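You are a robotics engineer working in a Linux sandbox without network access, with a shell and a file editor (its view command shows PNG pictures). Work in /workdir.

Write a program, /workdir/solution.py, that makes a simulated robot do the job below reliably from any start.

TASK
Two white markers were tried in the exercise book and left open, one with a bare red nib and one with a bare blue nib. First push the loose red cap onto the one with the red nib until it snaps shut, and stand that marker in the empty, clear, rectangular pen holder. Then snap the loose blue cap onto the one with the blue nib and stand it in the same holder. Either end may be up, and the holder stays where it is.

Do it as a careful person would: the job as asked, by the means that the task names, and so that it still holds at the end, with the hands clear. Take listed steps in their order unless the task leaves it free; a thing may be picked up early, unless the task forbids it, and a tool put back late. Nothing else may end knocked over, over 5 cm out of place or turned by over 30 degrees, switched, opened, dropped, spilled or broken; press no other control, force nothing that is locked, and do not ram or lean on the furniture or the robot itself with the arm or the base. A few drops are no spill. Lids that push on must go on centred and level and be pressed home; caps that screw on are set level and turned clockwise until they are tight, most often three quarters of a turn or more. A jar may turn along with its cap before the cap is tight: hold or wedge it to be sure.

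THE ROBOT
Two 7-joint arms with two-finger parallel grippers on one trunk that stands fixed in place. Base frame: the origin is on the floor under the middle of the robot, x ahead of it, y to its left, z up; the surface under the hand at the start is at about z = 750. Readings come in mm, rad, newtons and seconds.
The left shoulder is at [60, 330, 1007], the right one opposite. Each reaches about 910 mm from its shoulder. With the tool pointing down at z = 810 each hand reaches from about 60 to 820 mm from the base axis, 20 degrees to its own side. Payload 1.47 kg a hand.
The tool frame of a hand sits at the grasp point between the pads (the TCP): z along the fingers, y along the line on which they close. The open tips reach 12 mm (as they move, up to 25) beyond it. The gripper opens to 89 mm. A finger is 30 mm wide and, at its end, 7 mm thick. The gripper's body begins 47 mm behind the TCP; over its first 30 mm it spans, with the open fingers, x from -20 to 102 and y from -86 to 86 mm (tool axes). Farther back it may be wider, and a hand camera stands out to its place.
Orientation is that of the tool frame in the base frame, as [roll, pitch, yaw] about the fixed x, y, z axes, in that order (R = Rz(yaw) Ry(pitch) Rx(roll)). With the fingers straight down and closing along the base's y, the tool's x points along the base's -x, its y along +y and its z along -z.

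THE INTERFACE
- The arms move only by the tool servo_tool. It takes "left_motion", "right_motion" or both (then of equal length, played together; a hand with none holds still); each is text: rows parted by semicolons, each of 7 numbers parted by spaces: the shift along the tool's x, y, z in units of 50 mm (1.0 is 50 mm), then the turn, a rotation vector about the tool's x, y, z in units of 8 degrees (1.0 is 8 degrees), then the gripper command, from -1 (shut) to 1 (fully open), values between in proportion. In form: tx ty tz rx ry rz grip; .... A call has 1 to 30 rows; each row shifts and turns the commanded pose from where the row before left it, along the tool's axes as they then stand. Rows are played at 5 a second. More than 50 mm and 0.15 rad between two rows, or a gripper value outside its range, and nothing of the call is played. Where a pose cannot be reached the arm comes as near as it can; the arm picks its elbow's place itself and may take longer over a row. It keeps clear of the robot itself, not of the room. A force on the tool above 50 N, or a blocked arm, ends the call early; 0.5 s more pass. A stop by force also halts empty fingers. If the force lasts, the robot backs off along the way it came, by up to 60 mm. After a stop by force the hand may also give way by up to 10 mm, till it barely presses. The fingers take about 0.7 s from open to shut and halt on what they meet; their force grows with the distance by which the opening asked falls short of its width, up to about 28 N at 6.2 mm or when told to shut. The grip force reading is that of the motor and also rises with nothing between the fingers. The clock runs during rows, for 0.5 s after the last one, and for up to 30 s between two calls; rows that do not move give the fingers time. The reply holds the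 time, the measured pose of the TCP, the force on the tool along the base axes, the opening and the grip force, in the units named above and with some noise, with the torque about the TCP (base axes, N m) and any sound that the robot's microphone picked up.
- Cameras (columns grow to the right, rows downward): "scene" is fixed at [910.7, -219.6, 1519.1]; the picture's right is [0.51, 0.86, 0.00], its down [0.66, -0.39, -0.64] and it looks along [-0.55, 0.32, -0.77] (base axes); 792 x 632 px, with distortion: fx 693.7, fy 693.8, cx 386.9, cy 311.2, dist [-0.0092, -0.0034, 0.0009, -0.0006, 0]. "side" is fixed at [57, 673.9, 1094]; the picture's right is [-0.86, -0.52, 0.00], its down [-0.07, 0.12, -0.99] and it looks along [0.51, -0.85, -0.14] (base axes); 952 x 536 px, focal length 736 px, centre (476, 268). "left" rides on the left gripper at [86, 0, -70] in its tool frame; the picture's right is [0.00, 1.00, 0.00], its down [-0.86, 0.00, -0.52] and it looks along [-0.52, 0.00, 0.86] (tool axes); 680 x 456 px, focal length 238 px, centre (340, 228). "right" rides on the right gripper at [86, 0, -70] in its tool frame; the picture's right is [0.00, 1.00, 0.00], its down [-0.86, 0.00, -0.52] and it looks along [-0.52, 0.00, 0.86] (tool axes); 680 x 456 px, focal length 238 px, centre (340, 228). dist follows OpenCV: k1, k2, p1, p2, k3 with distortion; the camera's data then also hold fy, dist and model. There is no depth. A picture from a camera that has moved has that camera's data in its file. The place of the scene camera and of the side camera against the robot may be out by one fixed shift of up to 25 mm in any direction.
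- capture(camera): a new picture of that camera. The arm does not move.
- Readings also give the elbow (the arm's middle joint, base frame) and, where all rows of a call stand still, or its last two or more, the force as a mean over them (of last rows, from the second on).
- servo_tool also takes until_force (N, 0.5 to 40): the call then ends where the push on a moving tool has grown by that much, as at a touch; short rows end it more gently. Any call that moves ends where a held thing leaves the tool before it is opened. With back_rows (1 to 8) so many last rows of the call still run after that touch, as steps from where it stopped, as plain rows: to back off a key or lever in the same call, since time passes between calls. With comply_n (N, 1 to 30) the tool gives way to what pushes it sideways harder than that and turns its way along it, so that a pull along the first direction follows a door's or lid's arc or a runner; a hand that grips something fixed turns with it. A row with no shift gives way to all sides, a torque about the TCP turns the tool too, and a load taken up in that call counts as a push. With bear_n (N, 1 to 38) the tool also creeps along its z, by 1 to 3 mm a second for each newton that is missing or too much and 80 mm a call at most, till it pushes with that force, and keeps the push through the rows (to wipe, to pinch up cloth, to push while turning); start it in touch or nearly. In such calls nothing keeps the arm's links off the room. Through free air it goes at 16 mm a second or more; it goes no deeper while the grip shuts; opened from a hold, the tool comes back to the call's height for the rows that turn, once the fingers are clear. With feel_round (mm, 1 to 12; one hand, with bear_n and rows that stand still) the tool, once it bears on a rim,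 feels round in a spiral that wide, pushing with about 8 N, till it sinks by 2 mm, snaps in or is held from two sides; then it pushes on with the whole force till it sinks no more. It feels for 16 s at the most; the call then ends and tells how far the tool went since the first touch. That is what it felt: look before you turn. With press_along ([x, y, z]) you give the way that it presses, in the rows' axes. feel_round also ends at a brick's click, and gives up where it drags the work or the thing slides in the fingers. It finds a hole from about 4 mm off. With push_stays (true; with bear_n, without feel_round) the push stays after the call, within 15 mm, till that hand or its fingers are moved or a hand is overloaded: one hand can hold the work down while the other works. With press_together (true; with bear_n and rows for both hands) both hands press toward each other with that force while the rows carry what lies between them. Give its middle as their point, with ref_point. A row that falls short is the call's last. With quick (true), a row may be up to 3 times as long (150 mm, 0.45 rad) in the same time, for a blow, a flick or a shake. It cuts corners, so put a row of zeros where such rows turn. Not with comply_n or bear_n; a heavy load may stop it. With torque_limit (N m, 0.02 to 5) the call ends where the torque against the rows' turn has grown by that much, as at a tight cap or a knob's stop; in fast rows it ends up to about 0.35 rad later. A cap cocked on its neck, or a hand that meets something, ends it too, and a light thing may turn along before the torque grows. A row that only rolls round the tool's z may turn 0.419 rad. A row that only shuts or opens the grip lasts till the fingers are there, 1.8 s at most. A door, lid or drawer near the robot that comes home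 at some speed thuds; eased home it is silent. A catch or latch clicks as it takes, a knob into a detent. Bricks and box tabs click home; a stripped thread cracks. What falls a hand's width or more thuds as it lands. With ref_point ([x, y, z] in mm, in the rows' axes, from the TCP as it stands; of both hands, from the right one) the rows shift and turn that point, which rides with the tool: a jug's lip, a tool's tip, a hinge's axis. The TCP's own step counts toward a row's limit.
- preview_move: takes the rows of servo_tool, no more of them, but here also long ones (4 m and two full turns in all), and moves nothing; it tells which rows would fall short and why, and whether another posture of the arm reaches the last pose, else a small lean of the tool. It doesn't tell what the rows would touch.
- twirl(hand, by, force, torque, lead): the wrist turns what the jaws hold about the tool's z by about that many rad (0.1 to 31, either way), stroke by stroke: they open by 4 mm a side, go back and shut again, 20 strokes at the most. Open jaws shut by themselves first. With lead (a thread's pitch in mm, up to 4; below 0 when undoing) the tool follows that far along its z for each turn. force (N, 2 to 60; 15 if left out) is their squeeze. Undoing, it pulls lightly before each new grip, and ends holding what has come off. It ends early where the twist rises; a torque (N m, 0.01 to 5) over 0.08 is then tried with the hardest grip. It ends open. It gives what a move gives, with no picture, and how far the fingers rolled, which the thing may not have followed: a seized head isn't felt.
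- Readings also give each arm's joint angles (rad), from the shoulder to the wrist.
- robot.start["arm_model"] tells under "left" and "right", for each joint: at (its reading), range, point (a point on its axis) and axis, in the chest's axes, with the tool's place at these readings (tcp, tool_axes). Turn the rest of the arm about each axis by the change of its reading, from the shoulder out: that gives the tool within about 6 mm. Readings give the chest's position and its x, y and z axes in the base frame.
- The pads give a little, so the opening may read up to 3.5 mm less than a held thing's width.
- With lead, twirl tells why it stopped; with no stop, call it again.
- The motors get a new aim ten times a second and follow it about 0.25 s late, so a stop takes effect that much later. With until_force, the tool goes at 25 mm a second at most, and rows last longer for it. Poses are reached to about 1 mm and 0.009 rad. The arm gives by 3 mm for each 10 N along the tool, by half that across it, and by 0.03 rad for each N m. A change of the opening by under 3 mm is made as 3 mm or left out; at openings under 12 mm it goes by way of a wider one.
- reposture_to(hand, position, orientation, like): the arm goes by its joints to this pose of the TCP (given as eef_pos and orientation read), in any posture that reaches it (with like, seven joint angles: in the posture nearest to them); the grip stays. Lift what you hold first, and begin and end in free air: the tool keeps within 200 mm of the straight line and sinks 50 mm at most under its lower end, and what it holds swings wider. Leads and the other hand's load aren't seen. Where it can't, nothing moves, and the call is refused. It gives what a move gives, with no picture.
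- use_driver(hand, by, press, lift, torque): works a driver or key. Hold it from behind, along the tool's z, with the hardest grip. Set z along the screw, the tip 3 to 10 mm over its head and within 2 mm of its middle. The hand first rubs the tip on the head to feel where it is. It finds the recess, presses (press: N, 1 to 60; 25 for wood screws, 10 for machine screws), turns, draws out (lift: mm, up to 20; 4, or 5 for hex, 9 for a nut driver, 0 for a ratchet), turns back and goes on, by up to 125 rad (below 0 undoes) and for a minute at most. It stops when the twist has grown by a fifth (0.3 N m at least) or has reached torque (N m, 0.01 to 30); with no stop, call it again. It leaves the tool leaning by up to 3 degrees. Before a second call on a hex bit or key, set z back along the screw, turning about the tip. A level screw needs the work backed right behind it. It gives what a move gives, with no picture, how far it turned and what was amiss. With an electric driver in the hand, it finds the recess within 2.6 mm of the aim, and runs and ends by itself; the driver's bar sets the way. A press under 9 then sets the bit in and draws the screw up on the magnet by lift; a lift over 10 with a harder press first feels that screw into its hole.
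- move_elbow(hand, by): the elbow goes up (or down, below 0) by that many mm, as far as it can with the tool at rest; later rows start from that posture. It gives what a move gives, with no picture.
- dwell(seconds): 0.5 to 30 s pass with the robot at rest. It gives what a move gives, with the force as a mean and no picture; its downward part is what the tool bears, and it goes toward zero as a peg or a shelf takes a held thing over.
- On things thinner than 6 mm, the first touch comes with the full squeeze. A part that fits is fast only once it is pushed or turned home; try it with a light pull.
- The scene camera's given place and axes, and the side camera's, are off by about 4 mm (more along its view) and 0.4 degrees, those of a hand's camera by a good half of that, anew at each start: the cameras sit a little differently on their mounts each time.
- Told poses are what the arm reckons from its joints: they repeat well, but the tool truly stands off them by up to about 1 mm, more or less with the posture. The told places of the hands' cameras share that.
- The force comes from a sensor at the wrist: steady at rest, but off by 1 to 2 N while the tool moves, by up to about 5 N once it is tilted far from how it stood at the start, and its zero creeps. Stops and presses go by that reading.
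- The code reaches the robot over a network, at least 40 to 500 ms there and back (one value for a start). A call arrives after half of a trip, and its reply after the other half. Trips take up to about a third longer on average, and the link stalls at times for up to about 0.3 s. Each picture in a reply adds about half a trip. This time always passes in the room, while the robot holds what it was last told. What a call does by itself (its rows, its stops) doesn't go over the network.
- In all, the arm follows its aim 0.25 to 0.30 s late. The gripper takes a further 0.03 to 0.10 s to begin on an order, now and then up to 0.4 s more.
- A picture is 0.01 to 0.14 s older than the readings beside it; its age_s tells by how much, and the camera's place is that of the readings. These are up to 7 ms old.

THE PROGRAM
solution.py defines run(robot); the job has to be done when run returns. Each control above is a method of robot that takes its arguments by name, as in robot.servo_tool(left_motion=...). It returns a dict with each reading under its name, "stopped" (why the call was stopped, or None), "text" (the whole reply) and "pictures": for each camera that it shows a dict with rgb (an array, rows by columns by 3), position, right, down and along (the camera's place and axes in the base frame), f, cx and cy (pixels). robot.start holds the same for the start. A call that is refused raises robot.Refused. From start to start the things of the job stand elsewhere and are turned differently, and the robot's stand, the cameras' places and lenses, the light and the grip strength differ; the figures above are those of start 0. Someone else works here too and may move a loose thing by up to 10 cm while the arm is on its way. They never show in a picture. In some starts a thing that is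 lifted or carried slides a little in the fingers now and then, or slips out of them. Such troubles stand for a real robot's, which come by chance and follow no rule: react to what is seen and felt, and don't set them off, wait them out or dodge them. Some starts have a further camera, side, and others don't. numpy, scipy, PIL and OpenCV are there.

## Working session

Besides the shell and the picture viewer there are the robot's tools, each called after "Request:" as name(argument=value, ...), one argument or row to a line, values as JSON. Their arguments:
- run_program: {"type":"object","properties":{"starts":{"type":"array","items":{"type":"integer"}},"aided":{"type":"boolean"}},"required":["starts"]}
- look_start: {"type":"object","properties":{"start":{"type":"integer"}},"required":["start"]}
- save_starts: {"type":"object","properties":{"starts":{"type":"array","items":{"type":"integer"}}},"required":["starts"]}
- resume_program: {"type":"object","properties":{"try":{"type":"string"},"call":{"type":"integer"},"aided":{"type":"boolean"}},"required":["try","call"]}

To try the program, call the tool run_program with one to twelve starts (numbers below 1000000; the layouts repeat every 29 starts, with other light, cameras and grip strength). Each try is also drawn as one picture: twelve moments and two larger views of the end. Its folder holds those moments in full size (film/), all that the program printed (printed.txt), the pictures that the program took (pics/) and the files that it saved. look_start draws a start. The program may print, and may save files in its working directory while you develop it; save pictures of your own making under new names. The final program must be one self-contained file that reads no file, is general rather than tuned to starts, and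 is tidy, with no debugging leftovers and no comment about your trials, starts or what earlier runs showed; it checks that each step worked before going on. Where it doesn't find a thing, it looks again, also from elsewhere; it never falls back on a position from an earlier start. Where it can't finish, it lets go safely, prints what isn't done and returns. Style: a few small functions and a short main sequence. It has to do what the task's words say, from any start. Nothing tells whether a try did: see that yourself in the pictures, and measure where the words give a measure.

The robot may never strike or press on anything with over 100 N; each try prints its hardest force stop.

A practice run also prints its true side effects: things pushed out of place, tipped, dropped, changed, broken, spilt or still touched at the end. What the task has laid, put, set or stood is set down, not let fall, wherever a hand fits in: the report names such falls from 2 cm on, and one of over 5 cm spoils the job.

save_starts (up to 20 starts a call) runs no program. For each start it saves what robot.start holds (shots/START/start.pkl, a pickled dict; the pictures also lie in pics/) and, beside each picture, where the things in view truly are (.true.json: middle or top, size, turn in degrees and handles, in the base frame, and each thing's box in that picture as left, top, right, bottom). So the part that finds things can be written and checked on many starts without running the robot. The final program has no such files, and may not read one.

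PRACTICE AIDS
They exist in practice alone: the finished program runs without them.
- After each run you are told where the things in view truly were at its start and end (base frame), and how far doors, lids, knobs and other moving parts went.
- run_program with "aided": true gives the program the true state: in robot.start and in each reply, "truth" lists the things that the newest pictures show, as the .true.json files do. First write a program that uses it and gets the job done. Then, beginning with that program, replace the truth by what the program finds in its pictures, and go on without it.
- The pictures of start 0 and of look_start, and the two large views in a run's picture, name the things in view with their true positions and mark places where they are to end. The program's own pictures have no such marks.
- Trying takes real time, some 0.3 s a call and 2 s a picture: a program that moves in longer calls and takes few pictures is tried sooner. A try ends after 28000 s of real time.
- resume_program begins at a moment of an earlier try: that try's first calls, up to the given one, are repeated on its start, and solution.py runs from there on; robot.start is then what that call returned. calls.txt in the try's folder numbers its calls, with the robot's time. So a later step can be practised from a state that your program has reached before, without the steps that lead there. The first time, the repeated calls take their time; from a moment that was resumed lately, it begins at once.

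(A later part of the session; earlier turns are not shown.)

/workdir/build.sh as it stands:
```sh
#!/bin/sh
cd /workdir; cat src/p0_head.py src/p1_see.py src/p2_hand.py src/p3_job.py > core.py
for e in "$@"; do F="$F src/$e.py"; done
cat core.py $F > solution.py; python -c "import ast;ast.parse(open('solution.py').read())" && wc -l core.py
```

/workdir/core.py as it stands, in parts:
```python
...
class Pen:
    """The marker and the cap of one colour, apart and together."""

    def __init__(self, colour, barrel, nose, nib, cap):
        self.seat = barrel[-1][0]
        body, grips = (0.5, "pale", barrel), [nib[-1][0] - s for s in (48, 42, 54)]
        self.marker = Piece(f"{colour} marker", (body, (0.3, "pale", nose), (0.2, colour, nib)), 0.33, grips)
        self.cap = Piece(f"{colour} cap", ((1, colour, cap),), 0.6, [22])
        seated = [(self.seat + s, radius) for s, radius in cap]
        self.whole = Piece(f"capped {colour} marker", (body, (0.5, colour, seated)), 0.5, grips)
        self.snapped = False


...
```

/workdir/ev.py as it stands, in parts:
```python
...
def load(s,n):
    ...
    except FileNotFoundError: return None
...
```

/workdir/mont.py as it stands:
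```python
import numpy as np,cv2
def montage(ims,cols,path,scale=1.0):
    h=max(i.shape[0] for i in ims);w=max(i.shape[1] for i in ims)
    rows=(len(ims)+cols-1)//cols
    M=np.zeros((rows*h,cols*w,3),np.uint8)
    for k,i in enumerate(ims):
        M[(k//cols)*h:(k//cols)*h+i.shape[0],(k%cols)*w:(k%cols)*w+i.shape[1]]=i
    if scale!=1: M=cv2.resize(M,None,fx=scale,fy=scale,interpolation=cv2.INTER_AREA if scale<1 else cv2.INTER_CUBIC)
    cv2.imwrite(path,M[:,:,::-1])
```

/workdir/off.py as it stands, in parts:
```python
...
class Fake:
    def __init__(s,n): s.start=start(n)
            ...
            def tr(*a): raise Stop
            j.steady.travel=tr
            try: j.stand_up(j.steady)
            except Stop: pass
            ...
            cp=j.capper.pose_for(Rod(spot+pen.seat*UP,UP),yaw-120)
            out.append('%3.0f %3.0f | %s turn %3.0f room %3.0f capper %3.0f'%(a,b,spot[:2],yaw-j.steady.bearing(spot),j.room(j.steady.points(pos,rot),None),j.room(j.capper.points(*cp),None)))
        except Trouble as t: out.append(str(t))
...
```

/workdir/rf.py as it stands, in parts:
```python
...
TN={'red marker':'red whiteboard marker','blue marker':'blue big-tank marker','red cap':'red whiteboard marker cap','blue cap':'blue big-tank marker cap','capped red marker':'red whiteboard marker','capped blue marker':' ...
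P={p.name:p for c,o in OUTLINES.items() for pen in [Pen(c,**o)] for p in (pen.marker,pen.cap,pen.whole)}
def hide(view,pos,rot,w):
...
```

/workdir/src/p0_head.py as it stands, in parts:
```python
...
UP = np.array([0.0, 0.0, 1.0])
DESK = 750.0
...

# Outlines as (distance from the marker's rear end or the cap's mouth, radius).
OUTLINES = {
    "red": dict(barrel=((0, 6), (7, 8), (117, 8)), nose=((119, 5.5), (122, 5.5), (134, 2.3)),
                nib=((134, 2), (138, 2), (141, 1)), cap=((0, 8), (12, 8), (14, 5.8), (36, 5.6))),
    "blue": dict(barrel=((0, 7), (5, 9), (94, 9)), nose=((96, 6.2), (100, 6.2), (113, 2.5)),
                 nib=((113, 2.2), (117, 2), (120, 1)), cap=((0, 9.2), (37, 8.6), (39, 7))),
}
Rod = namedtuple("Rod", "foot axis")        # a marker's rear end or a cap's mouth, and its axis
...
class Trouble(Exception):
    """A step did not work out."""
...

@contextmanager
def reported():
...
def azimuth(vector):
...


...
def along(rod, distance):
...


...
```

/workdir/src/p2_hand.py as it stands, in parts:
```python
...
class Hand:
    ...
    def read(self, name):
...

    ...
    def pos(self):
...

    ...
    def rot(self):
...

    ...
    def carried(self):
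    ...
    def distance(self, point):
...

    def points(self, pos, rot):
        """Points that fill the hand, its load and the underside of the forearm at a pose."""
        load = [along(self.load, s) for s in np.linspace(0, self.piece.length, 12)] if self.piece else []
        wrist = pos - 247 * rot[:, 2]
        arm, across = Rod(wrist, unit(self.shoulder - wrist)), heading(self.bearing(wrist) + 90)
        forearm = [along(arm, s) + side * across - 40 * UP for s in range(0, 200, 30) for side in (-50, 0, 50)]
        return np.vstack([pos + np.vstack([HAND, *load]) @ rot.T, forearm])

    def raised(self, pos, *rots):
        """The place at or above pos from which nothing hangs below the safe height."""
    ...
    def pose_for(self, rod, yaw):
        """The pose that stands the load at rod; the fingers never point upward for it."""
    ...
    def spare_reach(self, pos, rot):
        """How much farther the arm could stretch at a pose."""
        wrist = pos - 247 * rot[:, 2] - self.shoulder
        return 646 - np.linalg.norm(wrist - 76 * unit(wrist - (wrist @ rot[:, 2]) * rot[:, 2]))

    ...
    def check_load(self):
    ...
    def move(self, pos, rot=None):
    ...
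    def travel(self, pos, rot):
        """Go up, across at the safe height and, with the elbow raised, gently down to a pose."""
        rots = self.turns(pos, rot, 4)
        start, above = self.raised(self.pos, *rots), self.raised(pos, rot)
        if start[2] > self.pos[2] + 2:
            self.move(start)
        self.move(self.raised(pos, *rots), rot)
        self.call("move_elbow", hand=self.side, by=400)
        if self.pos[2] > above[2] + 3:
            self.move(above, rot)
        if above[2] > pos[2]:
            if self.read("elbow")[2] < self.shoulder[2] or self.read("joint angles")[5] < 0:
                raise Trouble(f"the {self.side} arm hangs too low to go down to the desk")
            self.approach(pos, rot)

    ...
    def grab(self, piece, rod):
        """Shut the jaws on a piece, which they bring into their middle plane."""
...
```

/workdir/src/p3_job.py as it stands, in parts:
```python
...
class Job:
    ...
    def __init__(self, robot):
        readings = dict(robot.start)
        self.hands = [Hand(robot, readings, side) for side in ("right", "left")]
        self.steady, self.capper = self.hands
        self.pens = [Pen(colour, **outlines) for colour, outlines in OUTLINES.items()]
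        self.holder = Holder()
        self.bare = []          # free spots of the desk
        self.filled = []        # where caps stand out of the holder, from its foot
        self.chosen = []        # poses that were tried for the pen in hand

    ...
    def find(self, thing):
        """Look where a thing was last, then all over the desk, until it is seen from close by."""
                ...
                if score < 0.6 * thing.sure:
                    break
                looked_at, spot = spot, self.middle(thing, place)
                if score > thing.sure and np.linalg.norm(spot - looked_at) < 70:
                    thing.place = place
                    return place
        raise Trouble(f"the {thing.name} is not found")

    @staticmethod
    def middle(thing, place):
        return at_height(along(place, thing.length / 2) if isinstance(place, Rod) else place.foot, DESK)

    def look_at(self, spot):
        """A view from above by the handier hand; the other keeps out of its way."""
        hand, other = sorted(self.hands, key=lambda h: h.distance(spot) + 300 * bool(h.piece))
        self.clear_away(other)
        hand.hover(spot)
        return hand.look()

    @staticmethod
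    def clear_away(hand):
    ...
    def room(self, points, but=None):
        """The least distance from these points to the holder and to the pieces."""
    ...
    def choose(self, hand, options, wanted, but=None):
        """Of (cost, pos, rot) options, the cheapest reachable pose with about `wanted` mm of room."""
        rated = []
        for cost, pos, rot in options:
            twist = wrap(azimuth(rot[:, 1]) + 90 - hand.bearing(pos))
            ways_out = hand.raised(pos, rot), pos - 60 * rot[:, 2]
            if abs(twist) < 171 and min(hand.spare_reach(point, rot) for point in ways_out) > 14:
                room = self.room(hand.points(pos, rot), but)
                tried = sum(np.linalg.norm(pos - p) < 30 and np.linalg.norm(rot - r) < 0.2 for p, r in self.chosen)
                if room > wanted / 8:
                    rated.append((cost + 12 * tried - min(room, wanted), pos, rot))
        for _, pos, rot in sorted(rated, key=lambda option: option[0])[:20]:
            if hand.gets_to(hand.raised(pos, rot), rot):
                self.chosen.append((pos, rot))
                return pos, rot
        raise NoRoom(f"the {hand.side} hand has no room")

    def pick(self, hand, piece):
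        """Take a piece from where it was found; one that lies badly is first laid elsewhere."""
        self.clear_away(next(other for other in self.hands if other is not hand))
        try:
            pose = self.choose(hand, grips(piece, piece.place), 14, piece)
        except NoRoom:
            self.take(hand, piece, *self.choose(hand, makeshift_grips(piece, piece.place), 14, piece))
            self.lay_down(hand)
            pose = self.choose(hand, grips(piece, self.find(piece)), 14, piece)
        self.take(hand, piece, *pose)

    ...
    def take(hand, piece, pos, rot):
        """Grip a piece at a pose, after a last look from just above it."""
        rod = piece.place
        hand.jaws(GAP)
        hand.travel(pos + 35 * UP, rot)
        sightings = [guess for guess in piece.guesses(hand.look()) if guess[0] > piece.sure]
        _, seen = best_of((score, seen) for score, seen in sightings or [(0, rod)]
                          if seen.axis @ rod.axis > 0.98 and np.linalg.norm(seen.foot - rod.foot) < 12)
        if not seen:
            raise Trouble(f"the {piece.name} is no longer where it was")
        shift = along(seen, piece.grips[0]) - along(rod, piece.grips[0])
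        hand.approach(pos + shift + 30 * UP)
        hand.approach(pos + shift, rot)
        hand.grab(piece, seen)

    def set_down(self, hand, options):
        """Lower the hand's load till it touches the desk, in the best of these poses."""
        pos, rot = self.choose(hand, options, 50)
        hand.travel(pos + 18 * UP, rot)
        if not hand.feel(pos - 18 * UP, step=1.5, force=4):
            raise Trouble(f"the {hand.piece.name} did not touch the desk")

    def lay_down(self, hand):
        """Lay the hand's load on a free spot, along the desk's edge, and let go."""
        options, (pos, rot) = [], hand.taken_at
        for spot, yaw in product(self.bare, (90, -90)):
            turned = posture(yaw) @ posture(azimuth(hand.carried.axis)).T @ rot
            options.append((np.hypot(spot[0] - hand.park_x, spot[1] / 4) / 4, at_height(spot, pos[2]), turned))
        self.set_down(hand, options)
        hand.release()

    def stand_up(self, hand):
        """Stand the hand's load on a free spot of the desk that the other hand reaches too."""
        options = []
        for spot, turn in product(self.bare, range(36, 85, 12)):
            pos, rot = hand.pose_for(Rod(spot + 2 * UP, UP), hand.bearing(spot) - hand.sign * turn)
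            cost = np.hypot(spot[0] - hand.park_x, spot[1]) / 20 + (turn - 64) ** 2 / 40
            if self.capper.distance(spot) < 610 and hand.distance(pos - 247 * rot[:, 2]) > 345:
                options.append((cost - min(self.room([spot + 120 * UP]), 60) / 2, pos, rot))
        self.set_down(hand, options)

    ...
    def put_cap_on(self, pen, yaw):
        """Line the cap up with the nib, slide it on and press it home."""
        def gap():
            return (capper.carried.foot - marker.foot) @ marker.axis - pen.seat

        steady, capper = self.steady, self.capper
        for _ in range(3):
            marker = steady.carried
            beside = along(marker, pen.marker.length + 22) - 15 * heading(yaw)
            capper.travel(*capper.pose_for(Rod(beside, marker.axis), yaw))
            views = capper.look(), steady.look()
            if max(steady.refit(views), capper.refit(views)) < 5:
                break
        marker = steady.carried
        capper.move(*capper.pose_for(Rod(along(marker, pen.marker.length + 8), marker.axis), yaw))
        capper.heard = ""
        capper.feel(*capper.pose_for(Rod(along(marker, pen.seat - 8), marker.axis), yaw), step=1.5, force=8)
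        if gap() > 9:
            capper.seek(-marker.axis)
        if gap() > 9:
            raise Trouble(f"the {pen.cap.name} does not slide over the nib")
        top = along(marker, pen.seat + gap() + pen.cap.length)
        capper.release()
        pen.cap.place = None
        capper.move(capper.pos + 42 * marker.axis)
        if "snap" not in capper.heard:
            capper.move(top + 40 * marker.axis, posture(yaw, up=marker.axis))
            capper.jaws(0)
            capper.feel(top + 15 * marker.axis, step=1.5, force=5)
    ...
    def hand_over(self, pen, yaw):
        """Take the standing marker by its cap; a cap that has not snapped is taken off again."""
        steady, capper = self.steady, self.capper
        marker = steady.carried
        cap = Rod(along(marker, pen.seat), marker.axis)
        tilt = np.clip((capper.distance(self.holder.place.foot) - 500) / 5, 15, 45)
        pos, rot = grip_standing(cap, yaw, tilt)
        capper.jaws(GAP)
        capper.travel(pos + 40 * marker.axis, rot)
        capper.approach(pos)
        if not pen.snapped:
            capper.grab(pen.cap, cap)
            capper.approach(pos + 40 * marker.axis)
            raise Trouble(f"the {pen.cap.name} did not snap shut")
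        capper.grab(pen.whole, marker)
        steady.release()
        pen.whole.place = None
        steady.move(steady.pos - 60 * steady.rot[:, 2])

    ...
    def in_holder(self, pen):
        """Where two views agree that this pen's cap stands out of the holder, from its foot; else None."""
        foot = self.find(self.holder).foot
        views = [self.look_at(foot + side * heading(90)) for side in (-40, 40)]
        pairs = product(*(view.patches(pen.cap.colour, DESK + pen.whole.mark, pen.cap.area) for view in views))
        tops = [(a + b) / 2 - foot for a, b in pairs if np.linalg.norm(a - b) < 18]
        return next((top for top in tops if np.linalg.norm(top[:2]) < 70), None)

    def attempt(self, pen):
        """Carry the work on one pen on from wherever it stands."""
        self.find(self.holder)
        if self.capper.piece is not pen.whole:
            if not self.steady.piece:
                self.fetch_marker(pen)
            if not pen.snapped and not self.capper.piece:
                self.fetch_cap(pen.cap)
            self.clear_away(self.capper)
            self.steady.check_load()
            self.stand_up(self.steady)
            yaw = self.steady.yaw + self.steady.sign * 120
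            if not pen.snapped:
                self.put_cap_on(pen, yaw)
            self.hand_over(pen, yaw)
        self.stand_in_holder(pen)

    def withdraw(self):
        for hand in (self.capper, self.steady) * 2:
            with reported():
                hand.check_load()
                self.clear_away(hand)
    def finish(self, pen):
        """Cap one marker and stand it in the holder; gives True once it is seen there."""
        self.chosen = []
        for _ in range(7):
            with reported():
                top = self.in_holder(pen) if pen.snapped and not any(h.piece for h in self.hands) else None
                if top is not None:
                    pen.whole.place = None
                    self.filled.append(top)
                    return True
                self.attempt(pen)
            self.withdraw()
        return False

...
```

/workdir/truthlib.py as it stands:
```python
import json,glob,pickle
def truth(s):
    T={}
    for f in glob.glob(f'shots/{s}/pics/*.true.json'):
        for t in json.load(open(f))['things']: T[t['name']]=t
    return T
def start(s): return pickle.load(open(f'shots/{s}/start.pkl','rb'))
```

```bash
cd /workdir && cat > ed.py <<'E'
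def sub(path,old,new):
    path='/workdir/src/'+{'P':'p0_head','S':'p1_see','H':'p2_hand','J':'p3_job','D':'dbg'}[path]+'.py'
    s=open(path).read(); assert s.count(old)==1,(path,old,s.count(old)); open(path,'w').write(s.replace(old,new))
E
python - <<'E'
from ed import sub
sub('H','''            if self.read("elbow")[2] < self.shoulder[2] or self.read("joint angles")[5] < 0:
''','''            sagging = self.read("elbow")[2] < self.shoulder[2] or self.read("joint angles")[5] < 0
            if sagging and self.wrist(pos, rot)[2] < DESK + 120:
''')
sub('H','''        wrist = pos - 247 * rot[:, 2]
        arm,''','''        wrist = self.wrist(pos, rot)
        arm,''')
sub('H','''        wrist = pos - 247 * rot[:, 2] - self.shoulder
''','''        wrist = self.wrist(pos, rot) - self.shoulder
''')
sub('H','''    def points(self, pos, rot):''','''    @staticmethod
    def wrist(pos, rot):
        return pos - 247 * rot[:, 2]

    def points(self, pos, rot):''')
sub('J','hand.distance(pos - 247 * rot[:, 2])','hand.distance(hand.wrist(pos, rot))')
sub('P','''cap=((0, 8), (12, 8), (14, 5.8), (36, 5.6))),''','''cap=((0, 8), (12, 8), (14, 5.8), (36, 5.6)),
                grips=(87, 81, 93)),''')
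sub('P','''cap=((0, 9.2), (37, 8.6), (39, 7))),''','''cap=((0, 9.2), (37, 8.6), (39, 7)),
                 grips=(70, 66, 74)),''')
sub('P','''# Outlines as (distance from the marker's rear end or the cap's mouth, radius).
OUTLINES''','''# Outlines as (distance from the marker's rear end or the cap's mouth, radius), and where to grip the barrel.
MARKERS''')
sub('S','def __init__(self, colour, barrel, nose, nib, cap):','def __init__(self, colour, barrel, nose, nib, cap, grips):')
sub('S','''        body, grips = (0.5, "pale", barrel), [nib[-1][0] - s for s in (48, 42, 54)]''','''        body = (0.5, "pale", barrel)''')
sub('J','Pen(colour, **outlines) for colour, outlines in OUTLINES.items()','Pen(colour, **shape) for colour, shape in MARKERS.items()')
sub('P','''@contextmanager''','''class PoorGrip(Trouble):
    """The marker has to be gripped afresh."""


@contextmanager''')
sub('J','''    def look_at(self, spot):
        """A view from above by the handier hand; the other keeps out of its way."""
        hand, other = sorted(self.hands, key=lambda h: h.distance(spot) + 300 * bool(h.piece))
        self.clear_away(other)
''','''    def other(self, hand):
        return self.hands[hand is self.hands[0]]

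    def look_at(self, spot):
        """A view from above by the handier hand; the other keeps out of its way."""
        hand = min(self.hands, key=lambda h: h.distance(spot) + 300 * bool(h.piece))
        self.clear_away(self.other(hand))
''')
sub('J','self.clear_away(next(other for other in self.hands if other is not hand))','self.clear_away(self.other(hand))')
sub('J','''        hand.grab(piece, seen)
''','''        hand.grab(piece, seen)
        hand.move(hand.raised(hand.pos, rot))
''')
sub('J','''        pos, rot = self.choose(hand, options, 50)
''','''        pos, rot = self.choose(hand, options, 38)
        if hand.sign * (pos[1] - self.other(hand).pos[1]) < 160:
            self.clear_away(self.other(hand))
''')
sub('J','azimuth(hand.carried.axis)','azimuth(rot @ hand.load.axis)')
sub('J','''            cost = np.hypot(spot[0] - hand.park_x, spot[1]) / 20 + (turn - 64) ** 2 / 40
''','''            cost = (spot[0] - hand.park_x) ** 2 / 1000 + abs(spot[1]) / 20 + (turn - 64) ** 2 / 40
''')
sub('J','''np.linalg.norm(rot - r) < 0.2 for p, r in self.chosen)''','''np.linalg.norm(rot - r) < 0.2
                            for p, r in self.chosen[-8:])''')
sub('J','''        marker = steady.carried
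        capper.move(*capper.pose_for(Rod(along(marker, pen.marker.length + 8)''','''        marker = steady.carried
        seat = along(steady.load, pen.seat)
        if seat @ steady.load.axis < 16 or along(steady.load, -steady.load.foot @ steady.load.axis)[2] > 23.5:
            raise PoorGrip(f"the {pen.marker.name} has slid in the fingers")
        capper.move(*capper.pose_for(Rod(along(marker, pen.marker.length + 8)''')
sub('J','''        seat = along(steady.load, pen.seat)
        if seat @ steady.load.axis < 16 or along(steady.load, -steady.load.foot @ steady.load.axis)[2] > 23.5:
''','''        held_at = (steady.pos - marker.foot) @ marker.axis
        if held_at > pen.seat - 16 or along(steady.load, held_at)[2] > 23.5:
''')
sub('J','raise Trouble(f"the {pen.cap.name} does not slide','raise PoorGrip(f"the {pen.cap.name} does not slide')
sub('J','raise Trouble(f"the {pen.cap.name} did not snap','raise PoorGrip(f"the {pen.cap.name} did not snap')
sub('J','''        self.find(self.holder)
        if self.capper.piece is not pen.whole:
''','''        if not self.steady.piece:
            self.find(self.holder)
        if self.capper.piece is not pen.whole:
''')
sub('J','''            self.clear_away(self.capper)
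            self.steady.check_load()
            self.stand_up(self.steady)
            yaw = self.steady.yaw + self.steady.sign * 120
            if not pen.snapped:
                self.put_cap_on(pen, yaw)
            self.hand_over(pen, yaw)
''','''            self.steady.check_load()
            self.stand_up(self.steady)
            yaw = self.steady.yaw + self.steady.sign * 120
            try:
                if not pen.snapped:
                    self.put_cap_on(pen, yaw)
                self.hand_over(pen, yaw)
            except PoorGrip:
                self.clear_away(self.capper)
                self.lay_down(self.steady)
                raise
''')
sub('J','for _ in range(7):','for _ in range(16):')
E
sed -i 's/OUTLINES/MARKERS/' rf.py; python - <<'E'
s=open('/workdir/off.py').read()
s=s.replace("            j.steady.travel=tr\n","            j.steady.travel=tr; j.clear_away=lambda h:0; cy=j.chosen[-1][0][1]\n").replace("capper %3.0f'%(a,b,spot[:2],","capper %3.0f edge %3.0f dy %3.0f'%(a,b,spot[:2],").replace("j.room(j.capper.points(*cp),None)))","j.room(j.capper.points(*cp),None),spot[0]-j.steady.park_x+168,cy-pos[1]))")
open('/workdir/off.py','w').write(s)
E
./build.sh dbg && python off.py
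```

```text
881 core.py
0 [581.  85.]  52  19 | [560.   0.] turn  60 room  43 capper  44 edge 168 dy 218   ||   38  23 | [560.   0.] turn  60 room  49 capper  13 edge 168 dy 186
1 [568. 103.]  52  17 | [500.   0.] turn  60 room  41 capper  61 edge 168 dy 218   ||   81  28 | [500.   0.] turn  60 room  60 capper  49 edge 168 dy 186
2 [503. -11.]  52  40 | [620. 140.] turn  60 room  41 capper 119 edge 228 dy -22   ||   13  17 | [620. 140.] turn  60 room  41 capper 100 edge 228 dy -59
3 [657.  85.]  52   6 | [560.  20.] turn  72 room  32 capper  61 edge 128 dy 151   ||   91  28 | [560.   0.] turn  60 room  58 capper  52 edge 128 dy 136
4 [548.  -2.]  52  22 | [640. 180.] turn  60 room  27 capper 127 edge 248 dy -62   ||   23  24 | [ 480. -100.] turn  60 room  58 capper  37 edge  88 dy 186
5 [611.  17.]  52  15 | [520. -40.] turn  72 room  34 capper  43 edge 128 dy 158   ||   81  29 | [500. -20.] turn  60 room  39 capper  44 edge 108 dy 106
6 [525. -70.]  15  96 | [ 380. -140.] turn  72 room  43 capper 106 edge  48 dy 308   ||   16 103 | [ 440. -120.] turn  60 room  43 capper  41 edge 108 dy 249
7 [511.   5.]  52  88 | [620. 160.] turn  60 room  37 capper 110 edge 188 dy   8   ||   16  16 | [620. 160.] turn  60 room  39 capper  99 edge 188 dy -38
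8 [499.  57.]  52  80 | [540. -40.] turn  72 room  43 capper  42 edge 148 dy 258   ||   12  23 | [520. -60.] turn  60 room  42 capper  26 edge 128 dy 232
9 [624.  35.]  52  14 | [ 480. -100.] turn  60 room  34 capper 114 edge  48 dy 268   ||   42  27 | [540. -40.] turn  60 room  42 capper  36 edge 108 dy 176
10 [496.  15.]  52  57 | [600. 180.] turn  60 room  40 capper 117 edge 208 dy -12   ||   20  15 | [600. 180.] turn  60 room  42 capper 101 edge 208 dy -59
11 [499. 278.]  52  17 | [500.   0.] turn  60 room  41 capper 119 edge 168 dy 218   ||  126  16 | [500.   0.] turn  60 room 227 capper 182 edge 168 dy 186
12 [616.  78.]  52  15 | [560.   0.] turn  72 room  31 capper  41 edge 128 dy 171   ||   58  21 | [540.   0.] turn  60 room  39 capper  37 edge 108 dy 136
13 [458.  61.]  52  96 | [580.  20.] turn  72 room  37 capper  70 edge 148 dy 148   ||   52  16 | [580.  20.] turn  60 room  56 capper  64 edge 148 dy 116
14 [472. -34.]  52  96 | [600.  80.] turn  72 room  44 capper  98 edge 168 dy  37   ||   16  22 | [600. 100.] turn  60 room  42 capper  84 edge 168 dy -14
15 [430.  86.]  52  96 | [560.   0.] turn  60 room  43 capper 100 edge 168 dy 218   ||   13  15 | [560.   0.] turn  60 room  85 capper  94 edge 168 dy 186
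16 [564. -83.]  15  96 | [ 440. -140.] turn  60 room  33 capper  73 edge  48 dy 292   ||    4 123 | [ 460. -120.] turn  60 room  34 capper  37 edge  68 dy 242
17 [352.  -3.]  52  96 | [500.   0.] turn  60 room  40 capper  99 edge 168 dy 168   ||   28  32 | [500.   0.] turn  60 room  55 capper  77 edge 168 dy 136
18 [672. 238.]  52  20 | [580.  20.] turn  72 room  37 capper 118 edge 148 dy 145   ||  126  68 | [580.  20.] turn  60 room 177 capper 138 edge 148 dy 116
19 [682. -80.]  22  96 | [ 480. -100.] turn  60 room  34 capper 114 edge  48 dy 268   ||   40 145 | [520.   0.] turn  60 room  40 capper 101 edge  88 dy 136
20 [510. 220.]  52  19 | [560.   0.] turn  60 room  42 capper 133 edge 168 dy 168   ||  126  20 | [560.   0.] turn  60 room 180 capper 145 edge 168 dy 136
21 [558. -26.]  52  58 | [ 480. -100.] turn  72 room  37 capper  49 edge 148 dy 268   ||   42  88 | [ 480. -100.] turn  60 room  44 capper  37 edge 148 dy 236
22 [407.  37.]  52  96 | [560.   0.] turn  60 room  43 capper  95 edge 168 dy 218   ||   20  42 | [560.   0.] turn  60 room  79 capper  81 edge 168 dy 186
23 [672.  41.]  52  42 | [560.  20.] turn  72 room  30 capper  54 edge 128 dy 198   ||   69  69 | [560.   0.] turn  60 room  56 capper  49 edge 128 dy 186
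24 [638.   1.]  52  34 | [540. -40.] turn  60 room  33 capper  49 edge 148 dy 208   ||   76  67 | [520. -40.] turn  60 room  49 capper  58 edge 128 dy 176
25 [452.   4.]  52  95 | [580.  20.] turn  72 room  45 capper  69 edge 188 dy 148   ||   18  16 | [600.  60.] turn  60 room  38 capper  65 edge 208 dy  61
26 [463.  28.]  52  96 | [580.  20.] turn  72 room  40 capper  74 edge 148 dy  98   ||   53  24 | [580.  20.] turn  72 room  50 capper  64 edge 148 dy  66
27 [372.  20.]  52  96 | [500.   0.] turn  60 room  40 capper  68 edge 168 dy 168   ||   17  17 | [500.   0.] turn  60 room  52 capper  62 edge 168 dy 136
28 [422.  11.]  52  96 | [560.   0.] turn  60 room  42 capper  74 edge 168 dy 168   ||   18  15 | [560.   0.] turn  60 room  51 capper  66 edge 168 dy 129
```

```bash
cd /workdir && python - <<'E'
from ed import sub
sub('J','min(self.room([spot + 120 * UP]), 60) / 2','min(self.room([spot + 160 * UP]), 80) / 2')
E
./build.sh dbg && python off.py | cut -c1-175 | awk '{print $1,$(NF-4)}' | tr '\n' ';'; cat > lg.sh <<'E'
#!/bin/sh
# brief log: troubles, choices for standing, end
for d in "$@"; do echo "== $d"; grep -vE '^      v|^  (found|grab|refit|chose|feel|press|in holder)|snap None' $d/log.txt | cut -c1-170; grep -E '^  (chose).*-90\.' $d/log.txt | grep -v ' 180\. *\]' | cut -c1-80 | head -4; grep -E '^  (in holder)' $d/log.txt | cut -c1-80; done
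E
chmod +x lg.sh
```

```text
881 core.py
0 29;1 49;2 100;3 52;4 37;5 44;6 41;7 99;8 26;9 36;10 101;11 182;12 37;13 64;14 84;15 94;16 37;17 77;18 138;19 101;20 145;21 37;22 81;23 49;24 58;25 65;26 64;27 62;28 66;
```

Request:
run_program(
  starts=[2,10,14,25,0,6,12,1],
  aided=true,
)

```text
start 2: the program ran to its end; ended at 529 s after 303 calls; force stops 0; side effects: none; picture: runs/024_start2/film.png
truly, at the start (base frame, mm): red whiteboard marker middle [570.0, -241.0, 758.0], turned 117.0 degrees; pen holder middle [503.0, -11.0, 801.0], turned -123.0 degrees; blue big-tank marker middle [483.0, -170.0, 759.0], turned 86.0 degrees; blue big-tank marker cap middle [480.0, 69.0, 769.0], turned -90.0 degrees; red whiteboard marker cap middle [600.0, 100.0, 768.0], turned -90.0 degrees
truly, at the end (base frame, mm): red whiteboard marker middle [498.0, -39.0, 824.0], turned -102.0 degrees; pen holder middle [503.0, -10.0, 801.0], turned -124.0 degrees; blue big-tank marker middle [510.0, 17.0, 814.0], turned -96.0 degrees; scale power key middle [738.0, 346.0, 766.0], slid to -0.0 (shut 0.0, open 2.0); scale tare key middle [723.0, 235.0, 766.0], slid to -0.0 (shut 0.0, open 2.0); red whiteboard marker cap middle [502.0, -52.0, 886.0], turned 13.0 degrees; right desk drawer middle [579.0, -270.0, 652.0], slid to 0.0 (shut 0.0, open 320.0); blue big-tank marker cap middle [506.0, 26.0, 865.0], turned -98.0 degrees; left desk drawer middle [579.0, 450.0, 652.0], slid to 0.0 (shut 0.0, open 320.0); desk scale middle [806.0, 279.0, 759.0], turned -98.0 degrees; charging pad middle [700.0, -585.0, 754.0], turned -90.0 degrees; exercise book's right page middle [807.0, -140.0, 754.0], its own corners [[694.0, -85.0, 752.0], [711.0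, -221.0, 754.0], [920.0, -195.0, 753.0], [902.0, -58.0, 752.0]], 100% lying open; exercise book middle [807.0, -141.0, 752.0], turned -83.0 degrees; small whiteboard middle [750.0, 610.0, 753.0], turned -87.0 degrees; controller back button middle [928.0, -337.0, 786.0], slid to -0.0 (shut 0.0, open 2.0); game controller middle [912.0, -337.0, 768.0], turned -90.0 degrees
truly, parts that move: right desk drawer slides from 0 (shut) to 320 (open) mm: 0 at the start, 0 to 0 on the way, 0 at the end; controller back button slides from 0 (shut) to 2 (open) mm: -0 at the start, -0 to -0 on the way, -0 at the end; scale power key slides from 0 (shut) to 2 (open) mm: -0 at the start, -0 to -0 on the way, -0 at the end; scale tare key slides from 0 (shut) to 2 (open) mm: -0 at the start, -0 to -0 on the way, -0 at the end; left desk drawer slides from 0 (shut) to 320 (open) mm: 0 at the start, 0 to 0 on the way, 0 at the end; exercise book cover turns from 180 (shut) to 0 (open) degrees: 0 at the start, 0 to 0 on the way, 0 at the end; controller pairing button slides from 0 (shut) to 2 (open) mm: -0 at the start, -0 to -0 on the way, -0 at the end; thumb stick turns from 0 (shut) to 20 (open) degrees: 0 at the start, 0 to 0 on the way, 0 at the end

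start 10: the program ran to its end; ended at 468 s after 262 calls; force stops 0; side effects: none; picture: runs/024_start10/film.png
truly, at the start (base frame, mm): red whiteboard marker middle [570.0, -191.0, 758.0], turned 117.0 degrees; pen holder middle [496.0, 15.0, 801.0], turned 23.0 degrees; blue big-tank marker middle [483.0, -120.0, 759.0], turned 86.0 degrees; blue big-tank marker cap middle [480.0, 119.0, 769.0], turned -90.0 degrees; red whiteboard marker cap middle [600.0, 150.0, 768.0], turned -90.0 degrees
truly, at the end (base frame, mm): red whiteboard marker middle [526.0, 15.0, 824.0], turned -96.0 degrees; pen holder middle [495.0, 15.0, 801.0], turned 23.0 degrees; blue big-tank marker middle [467.0, 15.0, 814.0], turned -98.0 degrees; scale tare key middle [723.0, 285.0, 766.0], slid to -0.0 (shut 0.0, open 2.0); scale power key middle [738.0, 396.0, 766.0], slid to -0.0 (shut 0.0, open 2.0); red whiteboard marker cap middle [536.0, 8.0, 886.0], turned -107.0 degrees; charging pad middle [700.0, -535.0, 754.0], turned -90.0 degrees; desk scale middle [806.0, 329.0, 759.0], turned -98.0 degrees; blue big-tank marker cap middle [460.0, 19.0, 866.0], turned -99.0 degrees; exercise book's right page middle [807.0, -90.0, 754.0], its own corners [[694.0, -35.0, 752.0], [711.0, -171.0, 754.0], [920.0, -145.0, 753.0], [902.0, -8.0, 752.0]], 100% lying open; charging pad lead middle [800.0, -579.0, 752.0]; exercise book middle [807.0, -91.0, 752.0], turned -83.0 degrees; exercise book's left page middle [789.0, 49.0, 754.0], its own corners [[677.0, 104.0, 753.0], [694.0, -33.0, 752.0], [902.0, -6.0, 752.0], [885.0, 130.0, 756.0]], 100% lying open; exercise book cover middle [790.0, 47.0, 752.0], turned to 0.0 degrees (shut 180.0, open 0.0);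 small whiteboard middle [750.0, 660.0, 753.0], turned -87.0 degrees
truly, parts that move: right desk drawer slides from 0 (shut) to 320 (open) mm: 0 at the start, 0 to 0 on the way, 0 at the end; scale tare key slides from 0 (shut) to 2 (open) mm: -0 at the start, -0 to -0 on the way, -0 at the end; scale power key slides from 0 (shut) to 2 (open) mm: -0 at the start, -0 to -0 on the way, -0 at the end; left desk drawer slides from 0 (shut) to 320 (open) mm: 0 at the start, 0 to 0 on the way, 0 at the end; exercise book cover turns from 180 (shut) to 0 (open) degrees: 0 at the start, 0 to 0 on the way, 0 at the end

start 14: the program ran to its end; ended at 450 s after 257 calls; force stops 0; side effects: none; picture: runs/024_start14/film.png
truly, at the start (base frame, mm): red whiteboard marker middle [620.0, -241.0, 758.0], turned 117.0 degrees; pen holder middle [472.0, -34.0, 801.0], turned 29.0 degrees; blue big-tank marker middle [533.0, -170.0, 759.0], turned 86.0 degrees; blue big-tank marker cap middle [530.0, 69.0, 769.0], turned -90.0 degrees; red whiteboard marker cap middle [650.0, 100.0, 768.0], turned -90.0 degrees
truly, at the end (base frame, mm): red whiteboard marker middle [499.0, -30.0, 823.0], turned -99.0 degrees; pen holder middle [470.0, -33.0, 801.0], turned 28.0 degrees; blue big-tank marker middle [442.0, -36.0, 814.0], turned -104.0 degrees; scale power key middle [788.0, 346.0, 766.0], slid to -0.0 (shut 0.0, open 2.0); scale tare key middle [773.0, 235.0, 766.0], slid to -0.0 (shut 0.0, open 2.0); red whiteboard marker cap middle [512.0, -37.0, 885.0], turned -133.0 degrees; desk scale middle [856.0, 280.0, 759.0], turned -98.0 degrees; blue big-tank marker cap middle [434.0, -33.0, 865.0], turned -164.0 degrees; charging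 pad middle [750.0, -585.0, 754.0], turned -90.0 degrees; exercise book's right page middle [857.0, -140.0, 754.0], its own corners [[744.0, -84.0, 752.0], [761.0, -221.0, 754.0], [970.0, -195.0, 753.0], [952.0, -58.0, 752.0]], 100% lying open; exercise book middle [857.0, -141.0, 752.0], turned -83.0 degrees; small whiteboard middle [800.0, 610.0, 753.0], turned -87.0 degrees; game controller middle [962.0, -337.0, 768.0], turned -90.0 degrees; charging pad lead middle [851.0, -628.0, 752.0]; red permanent marker middle [984.0, -214.0, 758.0], turned -76.0 degrees
truly, parts that move: right desk drawer slides from 0 (shut) to 320 (open) mm: 0 at the start, 0 to 0 on the way, 0 at the end; scale power key slides from 0 (shut) to 2 (open) mm: -0 at the start, -0 to -0 on the way, -0 at the end; scale tare key slides from 0 (shut) to 2 (open) mm: -0 at the start, -0 to -0 on the way, -0 at the end; left desk drawer slides from 0 (shut) to 320 (open) mm: 0 at the start, 0 to 0 on the way, 0 at the end; exercise book cover turns from 180 (shut) to 0 (open) degrees: 0 at the start, 0 to 0 on the way, 0 at the end

start 25: the program ran to its end; ended at 424 s after 263 calls; force stops 0; side effects: none; picture: runs/024_start25/film.png
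truly, at the start (base frame, mm): red whiteboard marker middle [570.0, -191.0, 758.0], turned 117.0 degrees; pen holder middle [452.0, 4.0, 801.0], turned -166.0 degrees; blue big-tank marker middle [483.0, -120.0, 759.0], turned 86.0 degrees; blue big-tank marker cap middle [480.0, 119.0, 769.0], turned -90.0 degrees; red whiteboard marker cap middle [600.0, 150.0, 768.0], turned -90.0 degrees
truly, at the end (base frame, mm): red whiteboard marker middle [481.0, -1.0, 824.0], turned -98.0 degrees; pen holder middle [451.0, 4.0, 801.0], turned -166.0 degrees; blue big-tank marker middle [424.0, 7.0, 814.0], turned -102.0 degrees; scale tare key middle [723.0, 285.0, 766.0], slid to -0.0 (shut 0.0, open 2.0); charging pad middle [700.0, -535.0, 754.0], turned -90.0 degrees; red whiteboard marker cap middle [491.0, -9.0, 886.0], turned -120.0 degrees; desk scale middle [806.0, 329.0, 759.0], turned -98.0 degrees; blue big-tank marker cap middle [417.0, 13.0, 866.0], turned -104.0 degrees; exercise book's right page middle [807.0, -90.0, 754.0], its own corners [[694.0, -35.0, 752.0], [711.0, -171.0, 754.0], [920.0, -145.0, 753.0], [902.0, -8.0, 752.0]], 100% lying open; exercise book middle [807.0, -91.0, 752.0], turned -83.0 degrees; charging pad lead middle [800.0, -579.0, 752.0]; exercise book's left page middle [789.0, 49.0, 754.0], its own corners [[677.0, 104.0, 753.0], [694.0, -33.0, 752.0], [902.0, -6.0, 752.0], [885.0, 130.0, 756.0]], 100% lying open; exercise book cover middle [790.0, 47.0, 752.0], turned to 0.0 degrees (shut 180.0, open 0.0); game controller middle [912.0, -287.0, 768.0], turned -90.0 degrees
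truly, parts that move: right desk drawer slides from 0 (shut) to 320 (open) mm: 0 at the start, 0 to 0 on the way, 0 at the end; scale tare key slides from 0 (shut) to 2 (open) mm: -0 at the start, -0 to -0 on the way, -0 at the end; scale power key slides from 0 (shut) to 2 (open) mm: -0 at the start, -0 to -0 on the way, -0 at the end; left desk drawer slides from 0 (shut) to 320 (open) mm: 0 at the start, 0 to 0 on the way, 0 at the end; exercise book cover turns from 180 (shut) to 0 (open) degrees: 0 at the start, 0 to 0 on the way, 0 at the end; thumb stick turns from 0 (shut) to 20 (open) degrees: 0 at the start, 0 to 0 on the way, 0 at the end

start 0: the program ran to its end; ended at 384 s after 246 calls; force stops 0; side effects: none; picture: runs/024_start0/film.png
truly, at the start (base frame, mm): red whiteboard marker middle [570.0, -141.0, 758.0], turned 117.0 degrees; pen holder middle [581.0, 85.0, 801.0], turned 178.0 degrees; blue big-tank marker middle [483.0, -70.0, 759.0], turned 86.0 degrees; blue big-tank marker cap middle [480.0, 169.0, 769.0], turned -90.0 degrees; red whiteboard marker cap middle [600.0, 200.0, 768.0], turned -90.0 degrees
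truly, at the end (base frame, mm): red whiteboard marker middle [608.0, 72.0, 824.0], turned -83.0 degrees; pen holder middle [581.0, 85.0, 801.0], turned 178.0 degrees; blue big-tank marker middle [557.0, 96.0, 814.0], turned -87.0 degrees; blue big-tank marker cap middle [551.0, 103.0, 865.0], turned -119.0 degrees; scale tare key middle [723.0, 335.0, 766.0], slid to -0.0 (shut 0.0, open 2.0); red whiteboard marker cap middle [616.0, 61.0, 886.0], turned -112.0 degrees; scale power key middle [738.0, 446.0, 766.0], slid to -0.0 (shut 0.0, open 2.0); charging pad middle [700.0, -485.0, 754.0], turned -90.0 degrees; desk scale middle [806.0, 379.0, 759.0], turned -98.0 degrees; right desk drawer middle [579.0, -170.0, 652.0], slid to 0.0 (shut 0.0, open 320.0); charging pad lead middle [800.0, -529.0, 752.0]; exercise book's left page middle [789.0, 99.0, 754.0], its own corners [[677.0, 154.0, 753.0], [694.0, 17.0, 752.0], [902.0, 44.0, 752.0], [885.0, 180.0, 756.0]], 100% lying open; exercise book cover middle [790.0, 97.0, 752.0], turned to 0.0 degrees (shut 180.0, open 0.0); game controller middle [912.0, -237.0, 768.0], turned -90.0 degrees; exercise book's right page middle [807.0, -40.0, 754.0], its own corners [[694.0, 15.0, 752.0], [711.0, -121.0, 754.0], [920.0, -95.0, 753.0], [902.0, 42.0, 752.0]], 100% lying open; exercise book middle [807.0, -41.0, 752.0], turned -83.0 degrees
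truly, parts that move: right desk drawer slides from 0 (shut) to 320 (open) mm: 0 at the start, 0 to 0 on the way, 0 at the end; scale tare key slides from 0 (shut) to 2 (open) mm: -0 at the start, -0 to -0 on the way, -0 at the end; scale power key slides from 0 (shut) to 2 (open) mm: -0 at the start, -0 to -0 on the way, -0 at the end; left desk drawer slides from 0 (shut) to 320 (open) mm: 0 at the start, 0 to 0 on the way, 0 at the end; exercise book cover turns from 180 (shut) to 0 (open) degrees: 0 at the start, 0 to 0 on the way, 0 at the end; thumb stick turns from 0 (shut) to 20 (open) degrees: 0 at the start, 0 to 0 on the way, 0 at the end

start 6: the program ran to its end; ended at 459 s after 251 calls; force stops 0; side effects: none; picture: runs/024_start6/film.png
truly, at the start (base frame, mm): red whiteboard marker middle [520.0, -191.0, 758.0], turned 117.0 degrees; pen holder middle [525.0, -70.0, 801.0], turned 126.0 degrees; blue big-tank marker middle [433.0, -120.0, 759.0], turned 86.0 degrees; blue big-tank marker cap middle [430.0, 119.0, 769.0], turned -90.0 degrees; red whiteboard marker cap middle [550.0, 150.0, 768.0], turned -90.0 degrees; scale tare key middle [673.0, 285.0, 766.0], slid to -0.0 (shut 0.0, open 2.0)
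truly, at the end (base frame, mm): red whiteboard marker middle [521.0, -190.0, 758.0], turned -98.0 degrees; pen holder middle [525.0, -70.0, 801.0], turned 126.0 degrees; blue big-tank marker middle [433.0, -120.0, 759.0], turned 86.0 degrees; scale tare key middle [673.0, 285.0, 766.0], slid to -0.0 (shut 0.0, open 2.0); scale power key middle [688.0, 396.0, 766.0], slid to -0.0 (shut 0.0, open 2.0); red whiteboard marker cap middle [449.0, 130.0, 757.0], turned -133.0 degrees; blue big-tank marker cap middle [430.0, 120.0, 769.0], turned -91.0 degrees; desk scale middle [756.0, 329.0, 759.0], turned -98.0 degrees; charging pad middle [650.0, -535.0, 754.0], turned -90.0 degrees; exercise book's right page middle [757.0, -90.0, 754.0], its own corners [[644.0, -35.0, 752.0], [661.0, -171.0, 754.0], [870.0, -145.0, 753.0], [852.0, -8.0, 752.0]], 100% lying open; exercise book middle [757.0, -91.0, 752.0], turned -83.0 degrees; charging pad lead middle [750.0, -579.0, 752.0]; exercise book's left page middle [739.0, 49.0, 754.0], its own corners [[627.0, 104.0, 753.0], [644.0, -33.0, 752.0], [852.0, -6.0, 752.0], [835.0, 130.0, 756.0]], 100% lying open; game controller middle [862.0, -287.0, 768.0], turned -90.0 degrees; exercise book cover middle [740.0, 47.0, 752.0], turned to 0.0 degrees (shut 180.0, open 0.0); controller pairing button middle [890.0, -272.0, 786.0], slid to -0.0 (shut 0.0, open 2.0)
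truly, parts that move: scale tare key slides from 0 (shut) to 2 (open) mm: -0 at the start, -0 to -0 on the way, -0 at the end; controller pairing button slides from 0 (shut) to 2 (open) mm: -0 at the start, -0 to -0 on the way, -0 at the end; thumb stick turns from 0 (shut) to 20 (open) degrees: 0 at the start, 0 to 0 on the way, 0 at the end; scale power key slides from 0 (shut) to 2 (open) mm: -0 at the start, -0 to -0 on the way, -0 at the end; exercise book cover turns from 180 (shut) to 0 (open) degrees: 0 at the start, 0 to 0 on the way, 0 at the end

start 12: the program ran to its end; ended at 499 s after 266 calls; force stops 0; side effects: none; picture: runs/024_start12/film.png
truly, at the start (base frame, mm): red whiteboard marker middle [620.0, -191.0, 758.0], turned 117.0 degrees; pen holder middle [616.0, 78.0, 801.0], turned -173.0 degrees; blue big-tank marker middle [533.0, -120.0, 759.0], turned 86.0 degrees; blue big-tank marker cap middle [530.0, 119.0, 769.0], turned -90.0 degrees
truly, at the end (base frame, mm): red whiteboard marker middle [645.0, 70.0, 824.0], turned -83.0 degrees; pen holder middle [615.0, 78.0, 801.0], turned -172.0 degrees; blue big-tank marker middle [588.0, 84.0, 814.0], turned -86.0 degrees; blue big-tank marker cap middle [583.0, 91.0, 866.0], turned -120.0 degrees; scale tare key middle [773.0, 285.0, 766.0], slid to -0.0 (shut 0.0, open 2.0); scale power key middle [788.0, 396.0, 766.0], slid to -0.0 (shut 0.0, open 2.0); red whiteboard marker cap middle [653.0, 60.0, 886.0], turned -166.0 degrees; desk scale middle [856.0, 329.0, 759.0], turned -98.0 degrees; charging pad middle [750.0, -535.0, 754.0], turned -90.0 degrees; exercise book's right page middle [857.0, -90.0, 754.0], its own corners [[744.0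, -35.0, 752.0], [761.0, -171.0, 754.0], [970.0, -145.0, 753.0], [952.0, -8.0, 752.0]], 100% lying open; exercise book middle [857.0, -91.0, 752.0], turned -83.0 degrees; charging pad lead middle [850.0, -579.0, 752.0]; controller back button middle [978.0, -287.0, 786.0], slid to -0.0 (shut 0.0, open 2.0); game controller middle [962.0, -287.0, 768.0], turned -90.0 degrees; exercise book's left page middle [839.0, 49.0, 754.0], its own corners [[727.0, 104.0, 753.0], [744.0, -33.0, 752.0], [952.0, -6.0, 752.0], [935.0, 130.0, 756.0]], 100% lying open; exercise book cover middle [840.0, 47.0, 752.0], turned to 0.0 degrees (shut 180.0, open 0.0)
truly, parts that move: right desk drawer slides from 0 (shut) to 320 (open) mm: 0 at the start, 0 to 0 on the way, 0 at the end; scale tare key slides from 0 (shut) to 2 (open) mm: -0 at the start, -0 to -0 on the way, -0 at the end; scale power key slides from 0 (shut) to 2 (open) mm: -0 at the start, -0 to -0 on the way, -0 at the end; left desk drawer slides from 0 (shut) to 320 (open) mm: 0 at the start, 0 to 0 on the way, 0 at the end; exercise book cover turns from 180 (shut) to 0 (open) degrees: 0 at the start, 0 to 0 on the way, 0 at the end; controller back button slides from 0 (shut) to 2 (open) mm: -0 at the start, -0 to -0 on the way, -0 at the end

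start 1: the program ran to its end; ended at 394 s after 255 calls; force stops 0; side effects: none; picture: runs/024_start1/film.png
truly, at the start (base frame, mm): red whiteboard marker middle [520.0, -141.0, 758.0], turned 117.0 degrees; pen holder middle [568.0, 103.0, 801.0], turned 9.0 degrees; blue big-tank marker middle [433.0, -70.0, 759.0], turned 86.0 degrees; blue big-tank marker cap middle [430.0, 169.0, 769.0], turned -90.0 degrees; red whiteboard marker cap middle [550.0, 200.0, 768.0], turned -90.0 degrees
truly, at the end (base frame, mm): red whiteboard marker middle [597.0, 96.0, 824.0], turned -84.0 degrees; pen holder middle [568.0, 103.0, 801.0], turned 9.0 degrees; blue big-tank marker middle [541.0, 109.0, 814.0], turned -86.0 degrees; blue big-tank marker cap middle [534.0, 115.0, 865.0], turned -144.0 degrees; scale tare key middle [673.0, 335.0, 766.0], slid to -0.0 (shut 0.0, open 2.0); red whiteboard marker cap middle [606.0, 86.0, 886.0], turned 166.0 degrees; scale power key middle [688.0, 446.0, 766.0], slid to -0.0 (shut 0.0, open 2.0); charging pad middle [650.0, -485.0, 754.0], turned -90.0 degrees; desk scale middle [756.0, 379.0, 759.0], turned -98.0 degrees; charging pad lead middle [750.0, -529.0, 752.0]; exercise book's left page middle [739.0, 99.0, 754.0], its own corners [[627.0, 154.0, 753.0], [644.0, 17.0, 752.0], [852.0, 44.0, 752.0], [835.0, 180.0, 756.0]], 100% lying open; exercise book cover middle [740.0, 97.0, 752.0], turned to 0.0 degrees (shut 180.0, open 0.0); controller back button middle [878.0, -237.0, 786.0], slid to -0.0 (shut 0.0, open 2.0); game controller middle [862.0, -237.0, 768.0], turned -90.0 degrees; exercise book's right page middle [757.0, -40.0, 754.0], its own corners [[644.0, 15.0, 752.0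], [661.0, -121.0, 754.0], [870.0, -95.0, 753.0], [852.0, 42.0, 752.0]], 100% lying open; exercise book middle [757.0, -41.0, 752.0], turned -83.0 degrees
truly, parts that move: controller back button slides from 0 (shut) to 2 (open) mm: -0 at the start, -0 to -0 on the way, -0 at the end; scale tare key slides from 0 (shut) to 2 (open) mm: -0 at the start, -0 to -0 on the way, -0 at the end; scale power key slides from 0 (shut) to 2 (open) mm: -0 at the start, -0 to -0 on the way, -0 at the end; exercise book cover turns from 180 (shut) to 0 (open) degrees: 0 at the start, 0 to 0 on the way, 0 at the end; controller pairing button slides from 0 (shut) to 2 (open) mm: -0 at the start, -0 to -0 on the way, -0 at the end
```

```bash
cd /workdir; ./lg.sh runs/024_*
```

```text
== runs/024_start0
END t 383.8 calls 246
  chose right [561.1 -19.  839.2] [-86.6   0.  -90.4] room 43
  chose right [541.3 -17.  822.8] [-85.5   0.  -90. ] room 49
  in holder [ 34.7 -24.2 135. ] [[608.0, 72.0, 824.0], 12] t 207.3
  in holder [-30.8  18.6 113.5] [[557.0, 96.0, 814.0], 10] t 380.3
== runs/024_start1
END t 394.3 calls 255
  chose right [502.3 -18.9 838.9] [-83.1   0.  -90.1] room 40
  chose right [502.1 -17.5 821.2] [-83.1  -0.  -90.3] room 60
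  in holder [ 37.9 -17.2 135. ] [[598.0, 96.0, 824.0], 12] t 212.1
  in holder [-33.2  12.5 113.5] [[541.0, 109.0, 814.0], 10] t 390.9
== runs/024_start10
END t 468.0 calls 262
  chose right [604.6 160.8 838.8] [-76.6   0.  -90. ] room 39
  chose right [600.4 178.1 820.4] [-76.6   0.  -90. ] room 40
  in holder [ 40.9  -6.8 135. ] [[527.0, 15.0, 824.0], 11] t 249.1
  in holder [-35.4   4.5 113.5] [[467.0, 15.0, 814.0], 10] t 464.1
== runs/024_start12
END t 499.1 calls 266
  chose right [565.  -18.1 838.6] [-74.6   0.  -90. ] room 30
  chose right [541.3 -16.6 821.7] [-85.5   0.  -90. ] room 38
  in holder [ 37.9 -18.8 135. ] [[646.0, 70.0, 824.0], 12] t 265.4
  in holder [-32.6  13.2 113.5] [[588.0, 84.0, 814.0], 9] t 494.6
== runs/024_start14
END t 449.4 calls 257
  chose right [606.1  62.5 839.2] [-70.8   0.  -90.1] room 44
  chose right [602.7  82.  818.2] [-81.5   0.  -90. ] room 43
  in holder [ 42.7  -3.4 135. ] [[502.0, -31.0, 824.0], 13] t 238.7
  in holder [-35.7   0.7 113.5] [[442.0, -36.0, 814.0], 10] t 445.2
== runs/024_start2
    ! 96.4 thud, thud stopped in row 8 (left hand): the held thing left the tool; the commanded pose is now the measured one
the red cap slipped out of the left hand
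END t 529.1 calls 303
  chose right [623.3 121.6 838.8] [-80.   0. -90.] room 40
  chose right [643.7 161.6 838.8] [-78.7   0.  -90. ] room 38
  chose right [620.2 138.7 819.8] [-80.   0. -90.] room 39
  in holder [ -1.1 -43.4 135. ] [[498.0, -41.0, 824.0], 12] t 314.1
  in holder [  2.5  36.1 113.5] [[510.0, 17.0, 814.0], 11] t 525.1
== runs/024_start25
END t 423.8 calls 263
  chose right [585.1   2.2 838.6] [-74.1   0.  -90.1] room 45
  chose right [600.1  58.6 821. ] [-84.2   0.  -90. ] room 38
  in holder [ 39.4 -12.7 135. ] [[482.0, -1.0, 824.0], 12] t 231.7
  in holder [-34.8  10.2 113.5] [[424.0, 7.0, 814.0], 10] t 420.1
== runs/024_start6
    ! 116.7 thud stopped in row 10 (left hand): the held thing left the tool; the commanded pose is now the measured one
the red cap slipped out of the left hand
    ! 171.9 thud, thud stopped in row 12 (left hand): the held thing left the tool; the commanded pose is now the measured one
the red cap slipped out of the left hand
    ! 281.6 thud stopped in row 8 (left hand): the held thing left the tool; the commanded pose is now the measured one
the red cap slipped out of the left hand
the left hand did not get hold of the red cap
the left hand has no room
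the left hand has no room
the left hand has no room
the left hand has no room
the left hand has no room
the left hand has no room
the left hand has no room
the left hand has no room
the left hand has no room
the left hand has no room
the left hand has no room
the left hand has no room
Not done: the red marker is not capped and standing in the holder.
Not done: the blue marker is not capped and standing in the holder.
END t 458.9 calls 251
  chose right [ 385.7 -140.9  844.3] [-74.7   0.  -90. ] room 38
  chose right [607.1  59.5 844.3] [-70.8   0.  -90. ] room 30
```

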